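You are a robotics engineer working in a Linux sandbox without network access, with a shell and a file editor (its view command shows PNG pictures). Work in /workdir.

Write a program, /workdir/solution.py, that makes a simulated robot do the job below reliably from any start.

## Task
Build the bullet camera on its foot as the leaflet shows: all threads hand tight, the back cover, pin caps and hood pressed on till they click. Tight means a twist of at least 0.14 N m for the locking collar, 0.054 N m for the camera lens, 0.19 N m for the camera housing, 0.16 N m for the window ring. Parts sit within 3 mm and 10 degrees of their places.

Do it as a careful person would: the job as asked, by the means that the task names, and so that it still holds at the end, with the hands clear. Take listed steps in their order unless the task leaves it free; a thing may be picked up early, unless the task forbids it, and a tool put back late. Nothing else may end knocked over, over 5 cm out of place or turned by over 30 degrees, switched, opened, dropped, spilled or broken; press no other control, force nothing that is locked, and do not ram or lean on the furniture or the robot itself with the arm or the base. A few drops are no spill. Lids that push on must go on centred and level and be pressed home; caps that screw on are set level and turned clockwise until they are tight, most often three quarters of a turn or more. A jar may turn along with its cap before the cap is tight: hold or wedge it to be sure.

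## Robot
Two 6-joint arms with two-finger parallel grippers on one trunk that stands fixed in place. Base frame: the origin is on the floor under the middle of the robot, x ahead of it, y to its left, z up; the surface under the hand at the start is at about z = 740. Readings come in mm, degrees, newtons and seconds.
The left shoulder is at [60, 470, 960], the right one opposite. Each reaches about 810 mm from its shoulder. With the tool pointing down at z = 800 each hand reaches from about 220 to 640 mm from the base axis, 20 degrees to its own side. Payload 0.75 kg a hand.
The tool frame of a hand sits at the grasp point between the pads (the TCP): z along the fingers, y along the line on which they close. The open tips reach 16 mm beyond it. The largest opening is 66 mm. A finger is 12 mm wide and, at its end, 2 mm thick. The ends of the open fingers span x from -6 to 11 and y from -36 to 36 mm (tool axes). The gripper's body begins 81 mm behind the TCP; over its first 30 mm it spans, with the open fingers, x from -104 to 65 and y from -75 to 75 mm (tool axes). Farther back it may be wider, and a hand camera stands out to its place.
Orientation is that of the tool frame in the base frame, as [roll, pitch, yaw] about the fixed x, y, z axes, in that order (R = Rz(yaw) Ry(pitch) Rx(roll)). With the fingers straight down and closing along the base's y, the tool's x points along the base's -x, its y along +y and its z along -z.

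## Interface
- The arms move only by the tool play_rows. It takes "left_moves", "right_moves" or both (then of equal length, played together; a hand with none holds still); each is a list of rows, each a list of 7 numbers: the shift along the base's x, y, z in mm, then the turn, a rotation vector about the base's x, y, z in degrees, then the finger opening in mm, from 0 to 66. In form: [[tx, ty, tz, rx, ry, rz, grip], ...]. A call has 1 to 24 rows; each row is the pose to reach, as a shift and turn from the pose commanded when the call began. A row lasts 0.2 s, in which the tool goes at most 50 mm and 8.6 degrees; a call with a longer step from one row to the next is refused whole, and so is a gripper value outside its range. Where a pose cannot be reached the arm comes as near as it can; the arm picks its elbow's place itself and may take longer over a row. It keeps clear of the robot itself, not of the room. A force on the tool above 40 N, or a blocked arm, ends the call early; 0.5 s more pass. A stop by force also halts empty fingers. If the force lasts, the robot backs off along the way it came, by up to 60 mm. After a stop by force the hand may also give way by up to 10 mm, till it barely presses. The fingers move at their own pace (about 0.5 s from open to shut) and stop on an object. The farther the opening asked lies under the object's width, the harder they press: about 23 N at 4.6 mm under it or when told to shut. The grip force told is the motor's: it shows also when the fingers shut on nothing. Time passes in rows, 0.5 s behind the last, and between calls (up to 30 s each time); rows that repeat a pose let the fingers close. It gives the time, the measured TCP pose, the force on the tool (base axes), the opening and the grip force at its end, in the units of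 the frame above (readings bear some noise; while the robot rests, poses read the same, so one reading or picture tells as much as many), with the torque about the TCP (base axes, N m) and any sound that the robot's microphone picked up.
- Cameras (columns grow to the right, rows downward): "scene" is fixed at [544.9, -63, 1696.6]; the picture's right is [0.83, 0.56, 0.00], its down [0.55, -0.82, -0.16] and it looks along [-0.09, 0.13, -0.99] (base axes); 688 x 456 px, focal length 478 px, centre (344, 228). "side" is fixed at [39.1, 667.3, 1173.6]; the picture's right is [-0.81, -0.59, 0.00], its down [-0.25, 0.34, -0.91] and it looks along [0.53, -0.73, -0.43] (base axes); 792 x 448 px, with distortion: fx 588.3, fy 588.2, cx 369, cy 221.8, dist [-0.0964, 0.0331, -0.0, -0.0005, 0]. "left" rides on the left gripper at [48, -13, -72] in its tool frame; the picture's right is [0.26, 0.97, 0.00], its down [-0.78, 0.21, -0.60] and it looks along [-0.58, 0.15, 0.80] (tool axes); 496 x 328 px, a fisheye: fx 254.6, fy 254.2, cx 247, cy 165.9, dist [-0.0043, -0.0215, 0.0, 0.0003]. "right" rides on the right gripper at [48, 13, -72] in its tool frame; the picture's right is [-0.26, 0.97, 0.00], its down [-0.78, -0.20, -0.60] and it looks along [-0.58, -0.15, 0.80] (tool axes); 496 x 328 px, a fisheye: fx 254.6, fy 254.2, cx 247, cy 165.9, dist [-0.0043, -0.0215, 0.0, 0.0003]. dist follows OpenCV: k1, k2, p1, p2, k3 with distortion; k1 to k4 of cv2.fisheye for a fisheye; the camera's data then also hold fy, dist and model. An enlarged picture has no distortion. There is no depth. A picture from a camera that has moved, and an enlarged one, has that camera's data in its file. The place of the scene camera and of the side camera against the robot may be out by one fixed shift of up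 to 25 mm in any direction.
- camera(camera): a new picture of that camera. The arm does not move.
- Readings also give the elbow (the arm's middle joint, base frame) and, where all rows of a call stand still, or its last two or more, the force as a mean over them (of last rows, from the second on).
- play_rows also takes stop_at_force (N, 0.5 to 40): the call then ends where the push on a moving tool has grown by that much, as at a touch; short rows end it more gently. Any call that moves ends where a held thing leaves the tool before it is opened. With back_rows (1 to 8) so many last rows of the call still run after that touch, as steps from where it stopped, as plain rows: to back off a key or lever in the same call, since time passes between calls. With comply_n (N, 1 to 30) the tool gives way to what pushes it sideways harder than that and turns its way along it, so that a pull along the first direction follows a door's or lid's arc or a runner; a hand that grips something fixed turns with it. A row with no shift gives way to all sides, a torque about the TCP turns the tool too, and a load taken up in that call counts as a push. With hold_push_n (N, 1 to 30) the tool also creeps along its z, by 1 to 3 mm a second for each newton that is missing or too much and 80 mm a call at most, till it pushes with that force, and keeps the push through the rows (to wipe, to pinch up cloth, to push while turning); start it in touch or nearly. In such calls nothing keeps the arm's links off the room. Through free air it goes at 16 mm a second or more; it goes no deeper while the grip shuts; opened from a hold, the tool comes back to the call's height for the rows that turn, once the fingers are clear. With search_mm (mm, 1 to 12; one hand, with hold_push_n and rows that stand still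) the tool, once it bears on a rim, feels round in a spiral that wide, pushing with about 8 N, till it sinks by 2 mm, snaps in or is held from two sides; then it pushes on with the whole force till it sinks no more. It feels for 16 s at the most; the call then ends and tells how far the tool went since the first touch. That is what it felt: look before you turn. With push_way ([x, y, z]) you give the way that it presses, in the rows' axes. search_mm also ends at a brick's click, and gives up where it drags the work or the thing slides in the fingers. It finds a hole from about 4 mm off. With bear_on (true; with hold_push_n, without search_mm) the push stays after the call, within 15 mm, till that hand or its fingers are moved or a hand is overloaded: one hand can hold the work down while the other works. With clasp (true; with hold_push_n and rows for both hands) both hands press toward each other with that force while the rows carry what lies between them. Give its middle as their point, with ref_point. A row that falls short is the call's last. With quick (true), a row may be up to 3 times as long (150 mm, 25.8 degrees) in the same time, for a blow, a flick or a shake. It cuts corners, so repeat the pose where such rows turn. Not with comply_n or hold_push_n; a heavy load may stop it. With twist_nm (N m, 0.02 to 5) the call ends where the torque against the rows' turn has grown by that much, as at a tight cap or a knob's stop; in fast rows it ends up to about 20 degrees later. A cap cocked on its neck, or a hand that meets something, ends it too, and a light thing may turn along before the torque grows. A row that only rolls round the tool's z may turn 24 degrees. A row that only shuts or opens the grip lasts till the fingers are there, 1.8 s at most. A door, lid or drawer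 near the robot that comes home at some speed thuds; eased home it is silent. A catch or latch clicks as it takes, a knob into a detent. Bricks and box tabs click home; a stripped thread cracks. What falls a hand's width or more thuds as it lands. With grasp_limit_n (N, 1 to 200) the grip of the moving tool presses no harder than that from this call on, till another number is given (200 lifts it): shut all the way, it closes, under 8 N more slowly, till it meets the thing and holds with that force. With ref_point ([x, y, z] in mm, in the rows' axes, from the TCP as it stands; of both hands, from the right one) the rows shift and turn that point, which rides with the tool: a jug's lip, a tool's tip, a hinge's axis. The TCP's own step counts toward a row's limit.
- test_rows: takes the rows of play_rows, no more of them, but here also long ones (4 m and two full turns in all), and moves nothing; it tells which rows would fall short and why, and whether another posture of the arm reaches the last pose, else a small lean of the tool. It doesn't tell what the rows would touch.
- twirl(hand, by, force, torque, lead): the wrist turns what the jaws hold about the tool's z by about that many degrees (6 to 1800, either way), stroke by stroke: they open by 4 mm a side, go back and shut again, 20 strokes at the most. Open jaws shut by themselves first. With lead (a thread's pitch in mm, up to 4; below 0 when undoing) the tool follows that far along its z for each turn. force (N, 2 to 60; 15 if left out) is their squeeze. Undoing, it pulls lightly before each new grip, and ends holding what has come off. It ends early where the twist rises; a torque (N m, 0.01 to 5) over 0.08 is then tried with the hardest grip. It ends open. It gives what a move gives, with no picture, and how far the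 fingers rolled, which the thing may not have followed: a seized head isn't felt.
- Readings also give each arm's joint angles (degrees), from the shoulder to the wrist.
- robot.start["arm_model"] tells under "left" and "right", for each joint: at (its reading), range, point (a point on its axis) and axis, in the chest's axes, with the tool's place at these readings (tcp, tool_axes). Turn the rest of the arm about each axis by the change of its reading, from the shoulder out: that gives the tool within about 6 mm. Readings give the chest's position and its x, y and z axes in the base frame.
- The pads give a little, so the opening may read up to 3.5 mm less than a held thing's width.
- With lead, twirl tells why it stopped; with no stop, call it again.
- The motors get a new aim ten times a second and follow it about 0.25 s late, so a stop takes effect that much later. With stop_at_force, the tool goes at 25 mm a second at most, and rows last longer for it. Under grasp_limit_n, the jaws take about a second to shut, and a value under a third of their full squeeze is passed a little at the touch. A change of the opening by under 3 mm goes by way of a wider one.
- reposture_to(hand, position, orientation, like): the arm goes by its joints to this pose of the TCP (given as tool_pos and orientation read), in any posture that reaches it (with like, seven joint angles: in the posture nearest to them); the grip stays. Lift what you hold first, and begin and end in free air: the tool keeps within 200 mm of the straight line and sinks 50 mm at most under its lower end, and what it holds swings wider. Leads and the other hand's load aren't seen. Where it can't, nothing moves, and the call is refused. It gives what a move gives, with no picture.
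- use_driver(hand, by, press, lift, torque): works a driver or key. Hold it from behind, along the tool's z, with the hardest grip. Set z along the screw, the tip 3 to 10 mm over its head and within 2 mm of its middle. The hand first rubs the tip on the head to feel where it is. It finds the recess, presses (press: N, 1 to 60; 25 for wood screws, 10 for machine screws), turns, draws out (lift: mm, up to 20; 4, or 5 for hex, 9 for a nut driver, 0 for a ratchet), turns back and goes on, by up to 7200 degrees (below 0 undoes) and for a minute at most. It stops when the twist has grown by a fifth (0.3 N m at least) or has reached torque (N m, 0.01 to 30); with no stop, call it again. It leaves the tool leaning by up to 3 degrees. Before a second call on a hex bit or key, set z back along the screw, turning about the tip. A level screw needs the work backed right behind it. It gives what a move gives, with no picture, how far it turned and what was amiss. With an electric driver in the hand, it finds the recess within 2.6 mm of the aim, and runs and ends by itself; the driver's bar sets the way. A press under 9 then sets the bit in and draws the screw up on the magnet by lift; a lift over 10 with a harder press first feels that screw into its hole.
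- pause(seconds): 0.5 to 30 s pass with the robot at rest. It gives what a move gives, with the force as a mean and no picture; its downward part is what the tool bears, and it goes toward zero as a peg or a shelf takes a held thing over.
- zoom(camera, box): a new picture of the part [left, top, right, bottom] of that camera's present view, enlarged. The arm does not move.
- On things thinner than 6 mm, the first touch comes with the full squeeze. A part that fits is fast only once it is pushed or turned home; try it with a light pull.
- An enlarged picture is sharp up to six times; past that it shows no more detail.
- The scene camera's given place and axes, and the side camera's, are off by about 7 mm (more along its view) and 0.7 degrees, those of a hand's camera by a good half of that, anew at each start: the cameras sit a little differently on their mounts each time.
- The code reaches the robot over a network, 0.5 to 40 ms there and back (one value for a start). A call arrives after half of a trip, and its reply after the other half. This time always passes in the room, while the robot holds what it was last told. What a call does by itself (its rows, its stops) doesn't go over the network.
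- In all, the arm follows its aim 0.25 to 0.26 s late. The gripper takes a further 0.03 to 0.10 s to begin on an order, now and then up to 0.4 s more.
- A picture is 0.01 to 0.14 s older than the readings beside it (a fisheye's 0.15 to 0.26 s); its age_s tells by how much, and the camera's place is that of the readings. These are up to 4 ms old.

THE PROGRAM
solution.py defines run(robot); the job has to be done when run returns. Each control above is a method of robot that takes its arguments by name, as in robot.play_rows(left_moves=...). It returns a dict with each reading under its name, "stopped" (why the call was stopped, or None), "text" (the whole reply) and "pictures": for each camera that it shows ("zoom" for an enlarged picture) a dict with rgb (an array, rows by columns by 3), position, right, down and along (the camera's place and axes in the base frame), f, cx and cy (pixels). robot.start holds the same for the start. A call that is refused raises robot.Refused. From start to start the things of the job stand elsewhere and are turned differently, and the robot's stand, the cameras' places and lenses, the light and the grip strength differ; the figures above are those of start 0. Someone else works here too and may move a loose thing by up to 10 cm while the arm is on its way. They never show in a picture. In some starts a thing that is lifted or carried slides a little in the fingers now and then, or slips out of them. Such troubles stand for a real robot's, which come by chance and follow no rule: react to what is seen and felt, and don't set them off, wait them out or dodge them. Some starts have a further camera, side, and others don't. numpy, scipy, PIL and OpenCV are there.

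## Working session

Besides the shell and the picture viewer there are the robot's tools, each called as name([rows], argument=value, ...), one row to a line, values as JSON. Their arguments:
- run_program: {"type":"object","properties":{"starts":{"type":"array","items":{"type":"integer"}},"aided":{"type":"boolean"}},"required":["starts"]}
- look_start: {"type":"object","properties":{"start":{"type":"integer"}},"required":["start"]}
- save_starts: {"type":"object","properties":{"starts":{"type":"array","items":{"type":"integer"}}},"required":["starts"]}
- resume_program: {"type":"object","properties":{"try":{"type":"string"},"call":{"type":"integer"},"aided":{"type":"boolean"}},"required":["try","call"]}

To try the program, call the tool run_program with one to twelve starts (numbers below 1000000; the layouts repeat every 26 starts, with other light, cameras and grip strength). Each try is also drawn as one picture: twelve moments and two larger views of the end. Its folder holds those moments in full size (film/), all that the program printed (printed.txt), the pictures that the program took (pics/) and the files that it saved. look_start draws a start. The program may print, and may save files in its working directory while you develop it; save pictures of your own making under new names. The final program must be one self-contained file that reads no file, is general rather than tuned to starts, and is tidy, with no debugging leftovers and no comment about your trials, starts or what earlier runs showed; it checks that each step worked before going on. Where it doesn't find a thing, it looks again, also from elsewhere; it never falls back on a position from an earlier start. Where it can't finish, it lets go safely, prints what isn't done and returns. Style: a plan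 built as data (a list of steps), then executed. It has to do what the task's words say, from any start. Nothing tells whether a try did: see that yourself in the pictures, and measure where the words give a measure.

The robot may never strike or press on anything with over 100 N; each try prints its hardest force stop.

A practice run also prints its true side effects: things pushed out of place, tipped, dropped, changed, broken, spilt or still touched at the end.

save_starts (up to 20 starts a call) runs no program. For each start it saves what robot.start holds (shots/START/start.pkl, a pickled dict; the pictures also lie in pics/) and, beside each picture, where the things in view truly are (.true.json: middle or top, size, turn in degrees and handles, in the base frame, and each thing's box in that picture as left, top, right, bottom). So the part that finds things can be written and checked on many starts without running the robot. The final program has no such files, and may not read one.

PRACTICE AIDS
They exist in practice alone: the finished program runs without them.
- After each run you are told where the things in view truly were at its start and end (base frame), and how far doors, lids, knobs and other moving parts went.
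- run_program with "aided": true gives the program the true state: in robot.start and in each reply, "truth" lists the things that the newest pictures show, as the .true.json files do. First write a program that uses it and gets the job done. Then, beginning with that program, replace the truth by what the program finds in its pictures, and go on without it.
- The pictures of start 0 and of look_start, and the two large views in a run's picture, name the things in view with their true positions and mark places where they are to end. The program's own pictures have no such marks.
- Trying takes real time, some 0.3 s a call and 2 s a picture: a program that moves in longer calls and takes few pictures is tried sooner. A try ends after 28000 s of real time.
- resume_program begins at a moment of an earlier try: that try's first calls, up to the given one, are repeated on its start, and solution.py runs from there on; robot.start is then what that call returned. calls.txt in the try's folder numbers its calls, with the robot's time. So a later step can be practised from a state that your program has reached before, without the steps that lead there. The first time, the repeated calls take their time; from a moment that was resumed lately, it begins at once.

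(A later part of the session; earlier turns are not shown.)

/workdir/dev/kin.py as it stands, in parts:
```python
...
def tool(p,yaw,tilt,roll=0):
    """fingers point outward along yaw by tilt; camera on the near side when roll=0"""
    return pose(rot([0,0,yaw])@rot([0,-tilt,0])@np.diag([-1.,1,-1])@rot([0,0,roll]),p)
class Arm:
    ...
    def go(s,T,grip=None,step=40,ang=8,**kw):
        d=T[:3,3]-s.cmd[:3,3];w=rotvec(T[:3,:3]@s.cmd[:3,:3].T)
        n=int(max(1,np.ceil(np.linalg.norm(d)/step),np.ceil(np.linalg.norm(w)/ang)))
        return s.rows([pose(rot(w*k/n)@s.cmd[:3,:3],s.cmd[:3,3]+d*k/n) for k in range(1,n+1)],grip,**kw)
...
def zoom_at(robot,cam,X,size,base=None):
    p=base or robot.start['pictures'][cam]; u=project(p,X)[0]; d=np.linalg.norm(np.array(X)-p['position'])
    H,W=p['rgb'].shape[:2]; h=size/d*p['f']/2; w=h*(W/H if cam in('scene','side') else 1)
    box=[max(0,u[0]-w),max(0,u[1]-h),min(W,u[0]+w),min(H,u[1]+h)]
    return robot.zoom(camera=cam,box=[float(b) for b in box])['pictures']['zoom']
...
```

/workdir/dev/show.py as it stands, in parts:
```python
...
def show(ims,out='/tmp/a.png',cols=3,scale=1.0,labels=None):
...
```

```bash
cd /workdir; python3 - <<'E'
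import sys,pickle;sys.path.insert(0,'dev')
from kin import *
np.set_printoptions(precision=1,suppress=True,linewidth=200,floatmode='fixed',sign='+')
log=pickle.load(open(f'runs/009_start2/log.pkl','rb'))
for x in log: print(x[0],x[3]-x[1],x[4][0])
E
```

```text
C [-0.2 +0.3 +1.3 -0.1 -0.2 +0.0] -7.8
C [-0.2 +0.3 +1.3 -0.1 -0.2 +0.0] -6.7
C [-0.2 +0.4 +1.3 -0.1 -0.2 +0.0] -7.3
C [-0.2 +0.4 +1.3 -0.1 -0.2 +0.0] -6.4
C [-0.2 +0.4 +1.2 -0.1 -0.2 +0.0] -6.7
C [-0.2 +0.4 +1.2 -0.1 -0.2 +0.0] -6.6
C [-0.2 +0.4 +1.2 -0.1 -0.2 +0.0] -7.3
C [-0.2 +0.4 +1.2 -0.1 -0.2 +0.0] -5.7
C [-0.2 +0.4 +1.2 -0.1 -0.2 +0.0] -5.7
C [-0.1 +0.4 +1.2 -0.1 -0.2 +0.0] -5.2
A [-0.1 +0.4 +1.2 -0.1 -0.2 +0.0] -5.1
A [-0.1 +0.4 +1.1 -0.1 -0.2 +0.1] -5.7
A [-0.1 +0.4 +1.1 -0.1 -0.2 +0.1] -5.1
A [-0.1 +0.5 +1.1 -0.1 -0.2 +0.2] -4.6
A [-0.1 +0.5 +1.1 -0.1 -0.2 +0.2] -4.3
A [-0.1 +0.5 +1.1 -0.1 -0.2 +0.3] -4.5
A [-0.1 +0.5 +1.1 -0.2 -0.2 +0.3] -4.4
A [-0.1 +0.5 +1.1 -0.2 -0.2 +0.4] -5.9
A [-0.1 +0.5 +1.1 -0.2 -0.2 +0.4] -5.5
A [-0.1 +0.5 +1.1 -0.2 -0.2 +0.5] -4.2
A [-0.1 +0.5 +1.1 -0.2 -0.2 +0.5] -4.5
A [-0.1 +0.5 +1.1 -0.2 -0.2 +0.6] -4.4
A [-0.1 +0.5 +1.1 -0.2 -0.2 +0.6] -4.4
A [-0.1 +0.5 +1.0 -0.2 -0.2 +0.7] -4.4
A [-0.1 +0.5 +1.0 -0.2 -0.2 +0.7] -3.7
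A [-0.1 +0.6 +1.0 -0.2 -0.2 +0.8] -4.1
A [-0.1 +0.6 +1.0 -0.2 -0.2 +0.8] -3.2
A [-0.1 +0.6 +1.0 +0.0 -0.2 -0.0] -6.9
A [-0.1 +0.6 +1.0 +0.0 -0.2 +0.0] -6.5
A [-0.1 +0.6 +1.0 +0.0 -0.2 +0.1] -5.8
A [-0.1 +0.6 +1.0 +0.0 -0.2 +0.0] -6.2
A [-0.1 +0.6 +1.0 +0.0 -0.2 +0.1] -5.7
A [-0.1 +0.6 +1.0 +0.0 -0.2 +0.1] -5.4
A [-0.1 +0.6 +0.9 +0.0 -0.2 +0.2] -5.2
B [-0.1 +0.6 +0.9 +0.0 -0.2 +0.2] -4.0
B [-0.1 +0.6 +0.9 +0.0 -0.2 +0.2] -5.0
B [-0.1 +0.6 +0.9 +0.0 -0.2 +0.2] -2.2
B [-0.1 +0.6 +0.9 +0.0 -0.2 +0.2] -0.7
B [-0.1 +0.6 +0.9 +0.0 -0.2 +0.2] -0.7
B [-0.1 +0.6 +0.9 +0.0 -0.2 +0.2] -1.0
B2 [-0.1 +0.6 +0.9 +0.0 -0.2 +0.2] -1.6
B2 [-0.1 +0.8 +1.1 +0.0 -0.4 +0.2] -2.1
B2 [-0.1 +0.7 +0.9 +0.0 -0.1 +0.2] -3.3
B2 [-0.1 +0.8 +1.1 +0.0 -0.3 +0.2] -5.6
B2 [-0.1 +0.7 +0.9 +0.0 -0.1 +0.2] -3.6
B2 [-0.1 +0.8 +1.1 +0.0 -0.3 +0.2] -6.7
D [-0.1 +0.7 +0.9 +0.0 +0.3 -0.4] -7.7
D [-0.1 +0.7 +0.7 +0.0 +0.5 +0.3] -11.1
D [-0.1 +0.7 +0.7 -0.3 +0.2 +0.1] -0.2
D [-0.1 +0.7 +0.7 -0.2 +0.2 +0.7] -3.6
D [-0.1 +0.7 +0.7 -0.2 +0.3 -0.1] -5.1
D [-0.1 +0.7 +0.7 -0.3 +0.4 +0.4] -3.0
D [-0.1 +0.7 +0.7 -0.3 +0.0 -0.1] 1.1
D [-0.1 +0.7 +0.7 -0.3 +0.3 +0.6] -7.3
D [-0.0 +0.7 +0.7 -0.1 +0.0 -0.3] 1.0
D [-0.0 +0.7 +0.7 -0.1 +0.3 +0.2] -8.6
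D [-0.0 +0.7 +0.6 -0.2 +0.1 +0.0] -0.2
D [-0.0 +0.8 +0.6 -0.3 +0.3 +0.5] -8.4
E [-0.0 +0.8 +0.6 -0.2 +0.1 -0.3] -0.8
E [-0.0 +0.8 +0.6 -0.1 +0.0 +0.3] -2.2
E [-0.0 +0.8 +0.6 -0.1 +0.3 -0.2] -2.8
E [-0.0 +0.8 +0.6 -0.1 +0.2 +0.2] -0.5
E [-0.0 +0.8 +0.6 -0.3 +0.5 +0.1] -7.3
E [-0.0 +0.8 +0.6 -0.3 +0.3 +0.6] -5.7
E [-0.0 +0.8 +0.6 -0.3 +0.0 +0.0] 1.6
E [-0.0 +0.8 +0.6 -0.4 +0.5 +0.5] -8.0
E [-0.0 +0.8 +0.6 -0.2 +0.4 -0.2] -4.0
E [-0.0 +0.8 +0.5 -0.2 +0.4 +0.2] -5.6
E [-0.0 +0.8 +0.5 -0.3 +0.1 +0.1] -0.9
E [-0.0 +0.9 +0.6 -0.2 -0.1 +0.4] 4.5
F [-0.0 +0.9 +0.6 -0.2 +0.0 +0.0] -3.2
F [-0.0 +0.9 +0.6 -0.2 -0.1 +0.2] 3.3
F [-0.0 +0.9 +0.6 -0.2 +0.1 -0.2] -3.2
F [-0.0 +0.9 +0.6 -0.1 +0.0 +0.1] -1.8
F [-0.0 +0.9 +0.6 -0.4 +0.4 +0.0] -5.3
F [-0.0 +0.9 +0.6 -0.4 +0.4 +0.6] -3.0
F [-0.0 +0.9 +0.6 -0.4 +0.2 -0.2] 2.2
F [-0.0 +0.9 +0.6 -0.1 +0.2 +0.1] -1.2
F [-0.0 +0.9 +0.6 +0.0 +0.2 -0.1] 1.2
F [-0.0 +0.9 +0.6 +0.1 +0.2 +0.0] -0.4
F [-0.0 +0.9 +0.6 -0.2 -0.1 -0.1] 0.3
F [-0.0 +0.9 +0.6 -0.2 +0.5 +0.3] -6.0
```

```bash
cd /workdir
grep -h -o '{"name": "camera \(kit board\|foot\)"[^}]*}' shots/3/pics/*.true.json | sort -u
cat > solution.py <<'E'
import sys,time,pickle
sys.path.insert(0,'/workdir/dev')
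from kin import *
def run(robot):
    A={h:Arm(robot,h) for h in('left','right')}
    log=[]
    A['left'].go(tool([150,650,1100],60,0)); A['right'].go(tool([150,-650,1100],-60,0))
    tr={t['name']:t for t in robot.start['truth']}
    d=np.array(tr['sensor board']['centre'])-[395,255,763]
    for cam in('scene','side'):
        log.append((cam,'all',None,robot.camera(camera=cam)['pictures'][cam]))
        for t in robot.start['truth']+[{'name':'foot','centre':np.array([530,20,770])+d}]:
            try: log.append((cam,t['name'],t,zoom_at(robot,cam,t['centre'],100)))
            except Exception as e: print(e)
        for x in (390,570):
            for y in (-170,20,210):
                try: log.append((cam,'area',None,zoom_at(robot,cam,np.array([x,y,750])+d,270)))
                except Exception as e: print(e)
    pickle.dump((robot.start,log),open('log.pkl','wb'))
E
```

```text
{"name": "camera foot", "centre": [530.0, 20.0, 771.0], "size": [56.0, 56.0, 42.0], "yaw": -90.0, "tilt": 0, "foot_top_z": [750.0, 792.0], "box": [266, 244, 316, 280]}
{"name": "camera foot", "centre": [530.0, 20.0, 771.0], "size": [56.0, 56.0, 42.0], "yaw": -90.0, "tilt": 0, "foot_top_z": [750.0, 792.0], "box": [385, 231, 419, 266]}
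{"name": "camera foot", "centre": [530.0, 20.0, 771.0], "size": [56.0, 56.0, 42.0], "yaw": -90.0, "tilt": 0, "foot_top_z": [750.0, 792.0], "box": [84, 93, 116, 115]}
{"name": "camera foot", "centre": [530.0, 20.0, 771.0], "size": [56.0, 56.0, 42.0], "yaw": -90.0, "tilt": 0, "foot_top_z": [750.0, 792.0]}
{"name": "camera kit board", "centre": [480.0, 20.0, 752.0], "size": [600.0, 320.0, 24.0], "yaw": -90.0, "tilt": 0, "foot_top_z": [740.0, 764.0], "box": [-30, -70, 328, 192]}
{"name": "camera kit board", "centre": [480.0, 20.0, 752.0], "size": [600.0, 320.0, 24.0], "yaw": -90.0, "tilt": 0, "foot_top_z": [740.0, 764.0], "box": [136, -53, 522, 217]}
{"name": "camera kit board", "centre": [480.0, 20.0, 752.0], "size": [600.0, 320.0, 24.0], "yaw": -90.0, "tilt": 0, "foot_top_z": [740.0, 764.0], "box": [242, 87, 516, 403]}
{"name": "camera kit board", "centre": [480.0, 20.0, 752.0], "size": [600.0, 320.0, 24.0], "yaw": -90.0, "tilt": 0, "foot_top_z": [740.0, 764.0], "box": [76, 216, 469, 427]}
```

run_program(starts=[2,16,4], aided=true)

```text
start 2: the program ran to its end; ended at 9 s after 50 calls; force stops 0; side effects: none; picture: runs/010_start2/film.png
truly, at the start (base frame, mm): sealing ring middle [575.0, 251.0, 760.0], turned -90.0 degrees; power board middle [485.0, 255.0, 763.0], turned -90.0 degrees; sensor board middle [395.0, 255.0, 763.0], turned -90.0 degrees; infrared board middle [395.0, 175.0, 762.0], turned -90.0 degrees; short spacer middle [354.0, 287.0, 755.0], turned 67.0 degrees; short spacer middle [610.0, -89.0, 755.0], turned -68.0 degrees; short spacer middle [491.0, -38.0, 755.0], turned -168.0 degrees; short spacer middle [353.0, 65.0, 755.0], turned -36.0 degrees; locking collar middle [538.0, -119.0, 756.0], turned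 -149.0 degrees; back cover middle [613.0, 113.0, 788.0], turned -88.0 degrees; camera lens middle [463.0, -140.0, 763.0], turned 60.0 degrees; pin cap middle [340.0, -168.0, 756.0], turned -104.0 degrees; pin cap middle [455.0, 31.0, 756.0], turned 123.0 degrees; camera housing middle [325.0, -219.0, 777.0], turned 92.0 degrees; window ring middle [322.0, -39.0, 758.0], turned 133.0 degrees; sun hood middle [562.0, -191.0, 773.0], turned -105.0 degrees
truly, at the end (base frame, mm): sealing ring middle [575.0, 251.0, 760.0], turned -90.0 degrees; power board middle [485.0, 255.0, 763.0], turned -90.0 degrees; sensor board middle [395.0, 255.0, 763.0], turned -90.0 degrees; infrared board middle [395.0, 175.0, 762.0], turned -90.0 degrees; short spacer middle [354.0, 287.0, 755.0], turned 67.0 degrees; short spacer middle [610.0, -89.0, 755.0], turned -68.0 degrees; short spacer middle [491.0, -38.0, 755.0], turned -168.0 degrees; short spacer middle [353.0, 65.0, 755.0], turned -36.0 degrees; locking collar middle [538.0, -119.0, 756.0], turned -149.0 degrees; back cover middle [613.0, 113.0, 788.0], turned -88.0 degrees; camera lens middle [463.0, -140.0, 763.0], turned 60.0 degrees; pin cap middle [340.0, -168.0, 756.0], turned -104.0 degrees; pin cap middle [455.0, 31.0, 756.0], turned 123.0 degrees; camera housing middle [325.0, -219.0, 777.0], turned 92.0 degrees; window ring middle [322.0, -39.0, 758.0], turned 133.0 degrees; sun hood middle [562.0, -191.0, 773.0], turned -105.0 degrees

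start 16: the program ran to its end; ended at 8 s after 50 calls; force stops 0; side effects: none; picture: runs/010_start16/film.png
truly, at the start (base frame, mm): sealing ring middle [575.0, 251.0, 760.0], turned -90.0 degrees; power board middle [485.0, 255.0, 763.0], turned -90.0 degrees; sensor board middle [395.0, 255.0, 763.0], turned -90.0 degrees; infrared board middle [395.0, 175.0, 762.0], turned -90.0 degrees; short spacer middle [490.0, -189.0, 755.0], turned 148.0 degrees; short spacer middle [357.0, -219.0, 755.0], turned 27.0 degrees; short spacer middle [469.0, 188.0, 755.0], turned -79.0 degrees; short spacer middle [545.0, 197.0, 755.0], turned -178.0 degrees; locking collar middle [391.0, -110.0, 756.0], turned -30.0 degrees; back cover middle [327.0, 46.0, 788.0], turned 85.0 degrees; camera lens middle [490.0, -92.0, 763.0], turned 149.0 degrees; pin cap middle [347.0, 220.0, 756.0], turned -9.0 degrees; pin cap middle [440.0, -219.0, 756.0], turned 157.0 degrees; camera housing middle [507.0, 122.0, 777.0], turned 126.0 degrees; window ring middle [619.0, -18.0, 758.0], turned 49.0 degrees; sun hood middle [514.0, -264.0, 773.0], turned -14.0 degrees
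truly, at the end (base frame, mm): sealing ring middle [575.0, 251.0, 760.0], turned -90.0 degrees; power board middle [485.0, 255.0, 763.0], turned -90.0 degrees; sensor board middle [395.0, 255.0, 763.0], turned -90.0 degrees; infrared board middle [395.0, 175.0, 762.0], turned -90.0 degrees; short spacer middle [490.0, -189.0, 755.0], turned 148.0 degrees; short spacer middle [357.0, -219.0, 755.0], turned 27.0 degrees; short spacer middle [469.0, 188.0, 755.0], turned -79.0 degrees; short spacer middle [545.0, 197.0, 755.0], turned -178.0 degrees; locking collar middle [391.0, -110.0, 756.0], turned -30.0 degrees; back cover middle [327.0, 46.0, 788.0], turned 85.0 degrees; camera lens middle [490.0, -92.0, 763.0], turned 149.0 degrees; pin cap middle [347.0, 220.0, 756.0], turned -9.0 degrees; pin cap middle [440.0, -219.0, 756.0], turned 157.0 degrees; camera housing middle [507.0, 122.0, 777.0], turned 126.0 degrees; window ring middle [619.0, -18.0, 758.0], turned 49.0 degrees; sun hood middle [514.0, -264.0, 773.0], turned -14.0 degrees

start 4: the program ran to its end; ended at 8 s after 50 calls; force stops 0; side effects: none; picture: runs/010_start4/film.png
truly, at the start (base frame, mm): sealing ring middle [575.0, 301.0, 760.0], turned -90.0 degrees; power board middle [485.0, 305.0, 763.0], turned -90.0 degrees; sensor board middle [395.0, 305.0, 763.0], turned -90.0 degrees; infrared board middle [395.0, 225.0, 762.0], turned -90.0 degrees; short spacer middle [294.0, 366.0, 745.0], turned -104.0 degrees; short spacer middle [418.0, -8.0, 755.0], turned 90.0 degrees; short spacer middle [326.0, -121.0, 755.0], turned 46.0 degrees; short spacer middle [582.0, 44.0, 755.0], turned 52.0 degrees; locking collar middle [503.0, 9.0, 756.0], turned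 158.0 degrees; back cover middle [291.0, 187.0, 769.0], turned 56.0 degrees; camera lens middle [679.0, -187.0, 748.0], turned -17.0 degrees; pin cap middle [312.0, 260.0, 744.0], turned -81.0 degrees; pin cap middle [626.0, -222.0, 756.0], turned -178.0 degrees; camera housing middle [305.0, -32.0, 774.0], turned -165.0 degrees; window ring middle [491.0, -72.0, 758.0], turned -3.0 degrees; sun hood middle [535.0, -210.0, 773.0], turned -4.0 degrees
truly, at the end (base frame, mm): sealing ring middle [575.0, 301.0, 760.0], turned -90.0 degrees; power board middle [485.0, 305.0, 763.0], turned -90.0 degrees; sensor board middle [395.0, 305.0, 763.0], turned -90.0 degrees; infrared board middle [395.0, 225.0, 762.0], turned -90.0 degrees; short spacer middle [294.0, 366.0, 745.0], turned -104.0 degrees; short spacer middle [418.0, -8.0, 755.0], turned 90.0 degrees; short spacer middle [326.0, -121.0, 755.0], turned 46.0 degrees; short spacer middle [582.0, 44.0, 755.0], turned 52.0 degrees; locking collar middle [503.0, 9.0, 756.0], turned 158.0 degrees; back cover middle [291.0, 187.0, 769.0], turned 56.0 degrees; camera lens middle [679.0, -187.0, 748.0], turned -17.0 degrees; pin cap middle [312.0, 260.0, 744.0], turned -81.0 degrees; pin cap middle [626.0, -222.0, 756.0], turned -178.0 degrees; camera housing middle [305.0, -32.0, 774.0], turned -165.0 degrees; window ring middle [491.0, -72.0, 758.0], turned -3.0 degrees; sun hood middle [535.0, -210.0, 773.0], turned -4.0 degrees
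```

```bash
cd /workdir && ls dev runs && cat dev/kin.py
```

```text
dev:
__pycache__
kin.py
m1.py
mont.py
plot.py
show.py
tab.py

runs:
003_start0
004_start26
005_start0
005_start1
005_start2
005_start3
005_start4
005_start5
006_start12
007_start1
007_start2
008_start2
009_start2
010_start16
010_start2
010_start4
import numpy as np
from scipy.spatial.transform import Rotation as Rot
def rot(v):
    return Rot.from_rotvec(np.radians(np.asarray(v,float))).as_matrix()
def rotvec(R):
    return np.degrees(Rot.from_matrix(R).as_rotvec())
def pose(R,p):
    T=np.eye(4);T[:3,:3]=R;T[:3,3]=p;return T
def inv(T):
    return pose(T[:3,:3].T,-T[:3,:3].T@T[:3,3])
def read_pose(r,h):
    return pose(Rot.from_euler('xyz',r[h+'_orientation'],degrees=True).as_matrix(),r[h+'_tool_pos'])
IDX=[0,1,3,4,5,6]
class Chain:
    def __init__(s,m,chest):
        s.at=np.array(m['at'])[IDX]; s.pt=np.array(m['point'])[IDX]+chest; s.ax=np.array(m['axis'])[IDX]
        s.ax/=np.linalg.norm(s.ax,axis=1)[:,None]
        U,_,V=np.linalg.svd(np.array(m['tool_axes']).T)
        s.T0=pose(U@V,np.array(m['tcp'])+chest); s.rng=np.array(m['range'])[IDX]
    def fk(s,q,jac=False):
        T=np.eye(4);A=[];P=[]
        for i in range(6):
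            A.append(T[:3,:3]@s.ax[i]);P.append(T[:3,:3]@s.pt[i]+T[:3,3])
            R=rot(s.ax[i]*(q[i]-s.at[i])); T=T@pose(R,s.pt[i]-R@s.pt[i])
        T=T@s.T0
        if not jac: return T
        A=np.array(A);P=np.array(P)
        return T,np.vstack([np.cross(A,T[:3,3]-P).T*np.pi/180,A.T])
    def ik(s,T,q):
        q=np.array(q,float)
        for _ in range(50):
            F,J=s.fk(q,True); e=np.r_[T[:3,3]-F[:3,3],rotvec(T[:3,:3]@F[:3,:3].T)]
            d=np.linalg.solve(J.T@J+1e-4*np.eye(6),J.T@e); q+=d*min(1,20/ (abs(d).max()+1e-9))
            if abs(d).max()<1e-4:break
        return q
def tool(p,yaw,tilt,roll=0):
    """fingers point outward along yaw by tilt; camera on the near side when roll=0"""
    return pose(rot([0,0,yaw])@rot([0,-tilt,0])@np.diag([-1.,1,-1])@rot([0,0,roll]),p)
class Arm:
    def __init__(s,robot,h):
        s.robot=robot;s.h=h;s.r=robot.start;s.cmd=read_pose(s.r,h);s.grip=66
        s.chain=Chain(robot.start['arm_model'][h],np.array([0,0,960.]))
    @property
    def T(s): return read_pose(s.r,s.h)
    @property
    def q(s): return np.array(s.r[s.h+'_joint angles'])[IDX]
    def rows(s,Ts,grip=None,**kw):
        if grip is not None:s.grip=grip
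        for i in range(0,len(Ts),24):
            c=Ts[i:i+24]
            rows=[[*(T[:3,3]-s.cmd[:3,3]),*rotvec(T[:3,:3]@s.cmd[:3,:3].T),s.grip] for T in c]
            s.r=s.robot.play_rows(**{s.h+'_moves':[[float(x) for x in r] for r in rows]},**kw); s.cmd=c[-1]
            if s.r['stopped']: print('STOP',s.r['text'])
        return s.r
    def go(s,T,grip=None,step=40,ang=8,**kw):
        d=T[:3,3]-s.cmd[:3,3];w=rotvec(T[:3,:3]@s.cmd[:3,:3].T)
        n=int(max(1,np.ceil(np.linalg.norm(d)/step),np.ceil(np.linalg.norm(w)/ang)))
        return s.rows([pose(rot(w*k/n)@s.cmd[:3,:3],s.cmd[:3,3]+d*k/n) for k in range(1,n+1)],grip,**kw)
import cv2
def cam_pose(p):
    R=np.array([p['right'],p['down'],p['along']]).T; U,_,V=np.linalg.svd(R)
    return pose(U@V,p['position'])
def project(p,X,T=None):
    T=cam_pose(p) if T is None else T
    c=(np.atleast_2d(X)-T[:3,3])@T[:3,:3]
    if p.get('model')=='fisheye':
        r=np.hypot(c[:,0],c[:,1])+1e-9; th=np.arctan2(r,c[:,2]);k=p['dist']
        d=th*(1+k[0]*th**2+k[1]*th**4+k[2]*th**6+k[3]*th**8)/r; x,y=c[:,0]*d,c[:,1]*d
    else:
        x,y=c[:,0]/c[:,2],c[:,1]/c[:,2]
        if 'dist' in p:
            k=p['dist'];r2=x*x+y*y;g=1+k[0]*r2+k[1]*r2**2+k[4]*r2**3
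            x,y=x*g+2*k[2]*x*y+k[3]*(r2+2*x*x),y*g+k[2]*(r2+2*y*y)+2*k[3]*x*y
    return np.c_[p['f']*x+p['cx'],p.get('fy',p['f'])*y+p['cy']]
def zoom_at(robot,cam,X,size,base=None):
    p=base or robot.start['pictures'][cam]; u=project(p,X)[0]; d=np.linalg.norm(np.array(X)-p['position'])
    H,W=p['rgb'].shape[:2]; h=size/d*p['f']/2; w=h*(W/H if cam in('scene','side') else 1)
    box=[max(0,u[0]-w),max(0,u[1]-h),min(W,u[0]+w),min(H,u[1]+h)]
    return robot.zoom(camera=cam,box=[float(b) for b in box])['pictures']['zoom']
def Rz(a):
    c,s=np.cos(np.radians(a)),np.sin(np.radians(a));return np.array([[c,-s,0],[s,c,0],[0,0,1]])
def Ry(a):
    c,s=np.cos(np.radians(a)),np.sin(np.radians(a));return np.array([[c,0,s],[0,1,0],[-s,0,c]])
def afk(q,sg):
    """analytic: sg=+1 left"""
    R=Rz(-sg*q[0]); p=np.array([60,470*sg,960.])
    R=R@Ry(q[1]); p=p+R@[60,0,300]
    R=R@Ry(q[2]); p=p+R@[0,0,300]
    R=R@Rz(-sg*q[3])@Ry(q[4])@Rz(-sg*q[5])
    return pose(R,p+R@[0,0,200])
LT=199.45; LO=59.55
def afk(q,sg):
    R=Rz(-sg*q[0]); p=np.array([60,470*sg,960.])
    R=R@Ry(q[1]); p=p+R@[LO,0,300]
    R=R@Ry(q[2]); p=p+R@[0,0,300]
    R=R@Rz(-sg*q[3])@Ry(q[4])@Rz(-sg*q[5])
    return pose(R,p+R@[0,0,LT])
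def aik(T,sg):
    w=T[:3,3]-LT*T[:3,2]-[60,470*sg,960.]
    q0=-sg*np.degrees(np.arctan2(w[1],w[0])); r=np.hypot(w[0],w[1]); d=np.hypot(r,w[2])
    a=np.hypot(LO,300); off=np.degrees(np.arctan2(LO,300))
    bend=np.degrees(np.arccos(np.clip((d*d-a*a-300**2)/(2*a*300),-1,1)))
    up=np.degrees(np.arctan2(r,w[2])-np.arctan2(300*np.sin(np.radians(bend)),a+300*np.cos(np.radians(bend))))
    q1=up-off;q2=bend+off
    M=(Rz(-sg*q0)@Ry(q1+q2)).T@T[:3,:3]
    q4=np.degrees(np.arccos(M[2,2])); q3=-sg*np.degrees(np.arctan2(M[1,2],M[0,2])); q5=-sg*np.degrees(np.arctan2(M[2,1],-M[2,0]))
    return np.array([q0,q1,q2,q3,q4,q5])
def ajac(q,sg):
    T=afk(q,sg);J=np.zeros((6,6))
    for j in range(6):
        d=np.zeros(6);d[j]=1e-3;U=afk(q+d,sg)
        J[:3,j]=(U[:3,3]-T[:3,3])/1e-3;J[3:,j]=rotvec(U[:3,:3]@T[:3,:3].T)/1e-3
    return J
def torques(q,sg,F,M):
    J=ajac(q,sg);return J[:3].T@np.array(F)*180/np.pi/1000+J[3:].T@np.array(M)
```

```bash
cd /workdir && cat dev/show.py dev/mont.py dev/tab.py; cat solution.py; ls runs/010_start2 runs/003_start0/pics
```

```text
import numpy as np
from PIL import Image,ImageDraw
def show(ims,out='/tmp/a.png',cols=3,scale=1.0,labels=None):
    ims=[Image.fromarray(np.ascontiguousarray(i)) for i in ims]
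    ims=[i.resize((int(i.width*scale),int(i.height*scale)),Image.LANCZOS) for i in ims]
    w=max(i.width for i in ims);h=max(i.height for i in ims)
    M=Image.new('RGB',(w*cols,h*((len(ims)+cols-1)//cols)))
    for k,i in enumerate(ims):
        ImageDraw.Draw(i).text((3,3),str(labels[k] if labels else k),fill=(255,255,0))
        M.paste(i,((k%cols)*w,(k//cols)*h))
    M.save(out)
import sys
from PIL import Image, ImageDraw
def mont(files,out,cols=2,scale=1.0,label=True):
    ims=[Image.open(f).convert('RGB') for f in files]
    ims=[i.resize((int(i.width*scale),int(i.height*scale)),Image.LANCZOS) for i in ims]
    w=max(i.width for i in ims);h=max(i.height for i in ims)
    rows=(len(ims)+cols-1)//cols
    M=Image.new('RGB',(w*cols,h*rows))
    for k,i in enumerate(ims):
        if label: ImageDraw.Draw(i).text((3,3),'/'.join(files[k].split('/')[-3:]),fill=(255,255,0))
        M.paste(i,((k%cols)*w,(k//cols)*h))
    M.save(out)
if __name__=='__main__':
    mont(sys.argv[4:],sys.argv[1],int(sys.argv[2]),float(sys.argv[3]))
import json,glob,pickle
for s in range(26):
    st=pickle.load(open(f'shots/{s}/start.pkl','rb'))
    T={}
    al=[]
    for f in glob.glob(f'shots/{s}/pics/*.true.json'):
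        for t in json.load(open(f))['things']:
            T[(t['name'],tuple(t['centre']))]=t
    print('== start',s,list(st['pictures']),st['left_tool_pos'],st['right_tool_pos'],st['chest position'], st['pictures']['scene']['position'], st['pictures']['scene']['rgb'].shape,st['pictures']['scene']['f'],st['pictures']['left']['rgb'].shape,st['pictures']['left']['f'])
    print('   '+'; '.join(f"{k[0]} {[int(x) for x in t['centre']]} y{t['yaw']:.0f}"+(f" TILT{t['tilt']}" if t['tilt'] else '') for k,t in sorted(T.items())))
import sys,time,pickle
sys.path.insert(0,'/workdir/dev')
from kin import *
def run(robot):
    A={h:Arm(robot,h) for h in('left','right')}
    log=[]
    A['left'].go(tool([150,650,1100],60,0)); A['right'].go(tool([150,-650,1100],-60,0))
    tr={t['name']:t for t in robot.start['truth']}
    d=np.array(tr['sensor board']['centre'])-[395,255,763]
    for cam in('scene','side'):
        log.append((cam,'all',None,robot.camera(camera=cam)['pictures'][cam]))
        for t in robot.start['truth']+[{'name':'foot','centre':np.array([530,20,770])+d}]:
            try: log.append((cam,t['name'],t,zoom_at(robot,cam,t['centre'],100)))
            except Exception as e: print(e)
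        for x in (390,570):
            for y in (-170,20,210):
                try: log.append((cam,'area',None,zoom_at(robot,cam,np.array([x,y,750])+d,270)))
                except Exception as e: print(e)
    pickle.dump((robot.start,log),open('log.pkl','wb'))
runs/003_start0/pics:
000_left.json
000_left.png
000_right.json
000_right.png
000_scene.json
000_scene.png
000_side.json
000_side.png
001_zoom.json
001_zoom.png
002_zoom.json
002_zoom.png
003_zoom.json
003_zoom.png
004_zoom.json
004_zoom.png
005_zoom.json
005_zoom.png
006_zoom.json
006_zoom.png
007_zoom.json
007_zoom.png
008_zoom.json
008_zoom.png
009_zoom.json
009_zoom.png
010_zoom.json
010_zoom.png
011_zoom.json
011_zoom.png
012_zoom.json
012_zoom.png
013_zoom.json
013_zoom.png
014_zoom.json
014_zoom.png
015_zoom.json
015_zoom.png

runs/010_start2:
calls.txt
film
film.png
log.pkl
pics
printed.txt
solution.py
```

```bash
cd /workdir && cat > /tmp/v.py <<'E'
import sys,pickle
sys.path.insert(0,'dev')
from show import show
for s in (2,16,4):
    st,log=pickle.load(open(f'runs/010_start{s}/log.pkl','rb'))
    print(s,[(i,l[0][:2],l[1]) for i,l in enumerate(log)])
st,log=pickle.load(open(f'runs/010_start2/log.pkl','rb'))
L=[l for l in log if l[0]=='side' and l[2] is not None]
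show([l[3]['rgb'] for l in L],'/tmp/a.png',4,0.5,[l[1] for l in L])
L=[l for l in log if l[0]=='scene' and l[2] is not None]
show([l[3]['rgb'] for l in L],'/tmp/b.png',4,0.55,[l[1] for l in L])
E
python /tmp/v.py
```

```text
2 [(0, 'sc', 'all'), (1, 'sc', 'sealing ring'), (2, 'sc', 'power board'), (3, 'sc', 'sensor board'), (4, 'sc', 'infrared board'), (5, 'sc', 'short spacer'), (6, 'sc', 'short spacer'), (7, 'sc', 'short spacer'), (8, 'sc', 'short spacer'), (9, 'sc', 'locking collar'), (10, 'sc', 'back cover'), (11, 'sc', 'camera lens'), (12, 'sc', 'pin cap'), (13, 'sc', 'pin cap'), (14, 'sc', 'camera housing'), (15, 'sc', 'window ring'), (16, 'sc', 'sun hood'), (17, 'sc', 'foot'), (18, 'sc', 'area'), (19, 'sc', 'area'), (20, 'sc', 'area'), (21, 'sc', 'area'), (22, 'sc', 'area'), (23, 'sc', 'area'), (24, 'si', 'all'), (25, 'si', 'sealing ring'), (26, 'si', 'power board'), (27, 'si', 'sensor board'), (28, 'si', 'infrared board'), (29, 'si', 'short spacer'), (30, 'si', 'short spacer'), (31, 'si', 'short spacer'), (32, 'si', 'short spacer'), (33, 'si', 'locking collar'), (34, 'si', 'back cover'), (35, 'si', 'camera lens'), (36, 'si', 'pin cap'), (37, 'si', 'pin cap'), (38, 'si', 'camera housing'), (39, 'si', 'window ring'), (40, 'si', 'sun hood'), (41, 'si', 'foot'), (42, 'si', 'area'), (43, 'si', 'area'), (44, 'si', 'area'), (45, 'si', 'area'), (46, 'si', 'area'), (47, 'si', 'area')]
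16 [(0, 'sc', 'all'), (1, 'sc', 'sealing ring'), (2, 'sc', 'power board'), (3, 'sc', 'sensor board'), (4, 'sc', 'infrared board'), (5, 'sc', 'short spacer'), (6, 'sc', 'short spacer'), (7, 'sc', 'short spacer'), (8, 'sc', 'short spacer'), (9, 'sc', 'locking collar'), (10, 'sc', 'back cover'), (11, 'sc', 'camera lens'), (12, 'sc', 'pin cap'), (13, 'sc', 'pin cap'), (14, 'sc', 'camera housing'), (15, 'sc', 'window ring'), (16, 'sc', 'sun hood'), (17, 'sc', 'foot'), (18, 'sc', 'area'), (19, 'sc', 'area'), (20, 'sc', 'area'), (21, 'sc', 'area'), (22, 'sc', 'area'), (23, 'sc', 'area'), (24, 'si', 'all'), (25, 'si', 'sealing ring'), (26, 'si', 'power board'), (27, 'si', 'sensor board'), (28, 'si', 'infrared board'), (29, 'si', 'short spacer'), (30, 'si', 'short spacer'), (31, 'si', 'short spacer'), (32, 'si', 'short spacer'), (33, 'si', 'locking collar'), (34, 'si', 'back cover'), (35, 'si', 'camera lens'), (36, 'si', 'pin cap'), (37, 'si', 'pin cap'), (38, 'si', 'camera housing'), (39, 'si', 'window ring'), (40, 'si', 'sun hood'), (41, 'si', 'foot'), (42, 'si', 'area'), (43, 'si', 'area'), (44, 'si', 'area'), (45, 'si', 'area'), (46, 'si', 'area'), (47, 'si', 'area')]
4 [(0, 'sc', 'all'), (1, 'sc', 'sealing ring'), (2, 'sc', 'power board'), (3, 'sc', 'sensor board'), (4, 'sc', 'infrared board'), (5, 'sc', 'short spacer'), (6, 'sc', 'short spacer'), (7, 'sc', 'short spacer'), (8, 'sc', 'short spacer'), (9, 'sc', 'locking collar'), (10, 'sc', 'back cover'), (11, 'sc', 'camera lens'), (12, 'sc', 'pin cap'), (13, 'sc', 'pin cap'), (14, 'sc', 'camera housing'), (15, 'sc', 'window ring'), (16, 'sc', 'sun hood'), (17, 'sc', 'foot'), (18, 'sc', 'area'), (19, 'sc', 'area'), (20, 'sc', 'area'), (21, 'sc', 'area'), (22, 'sc', 'area'), (23, 'sc', 'area'), (24, 'si', 'all'), (25, 'si', 'sealing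 ring'), (26, 'si', 'power board'), (27, 'si', 'sensor board'), (28, 'si', 'infrared board'), (29, 'si', 'short spacer'), (30, 'si', 'short spacer'), (31, 'si', 'short spacer'), (32, 'si', 'short spacer'), (33, 'si', 'locking collar'), (34, 'si', 'back cover'), (35, 'si', 'camera lens'), (36, 'si', 'pin cap'), (37, 'si', 'pin cap'), (38, 'si', 'camera housing'), (39, 'si', 'window ring'), (40, 'si', 'sun hood'), (41, 'si', 'foot'), (42, 'si', 'area'), (43, 'si', 'area'), (44, 'si', 'area'), (45, 'si', 'area'), (46, 'si', 'area'), (47, 'si', 'area')]
```

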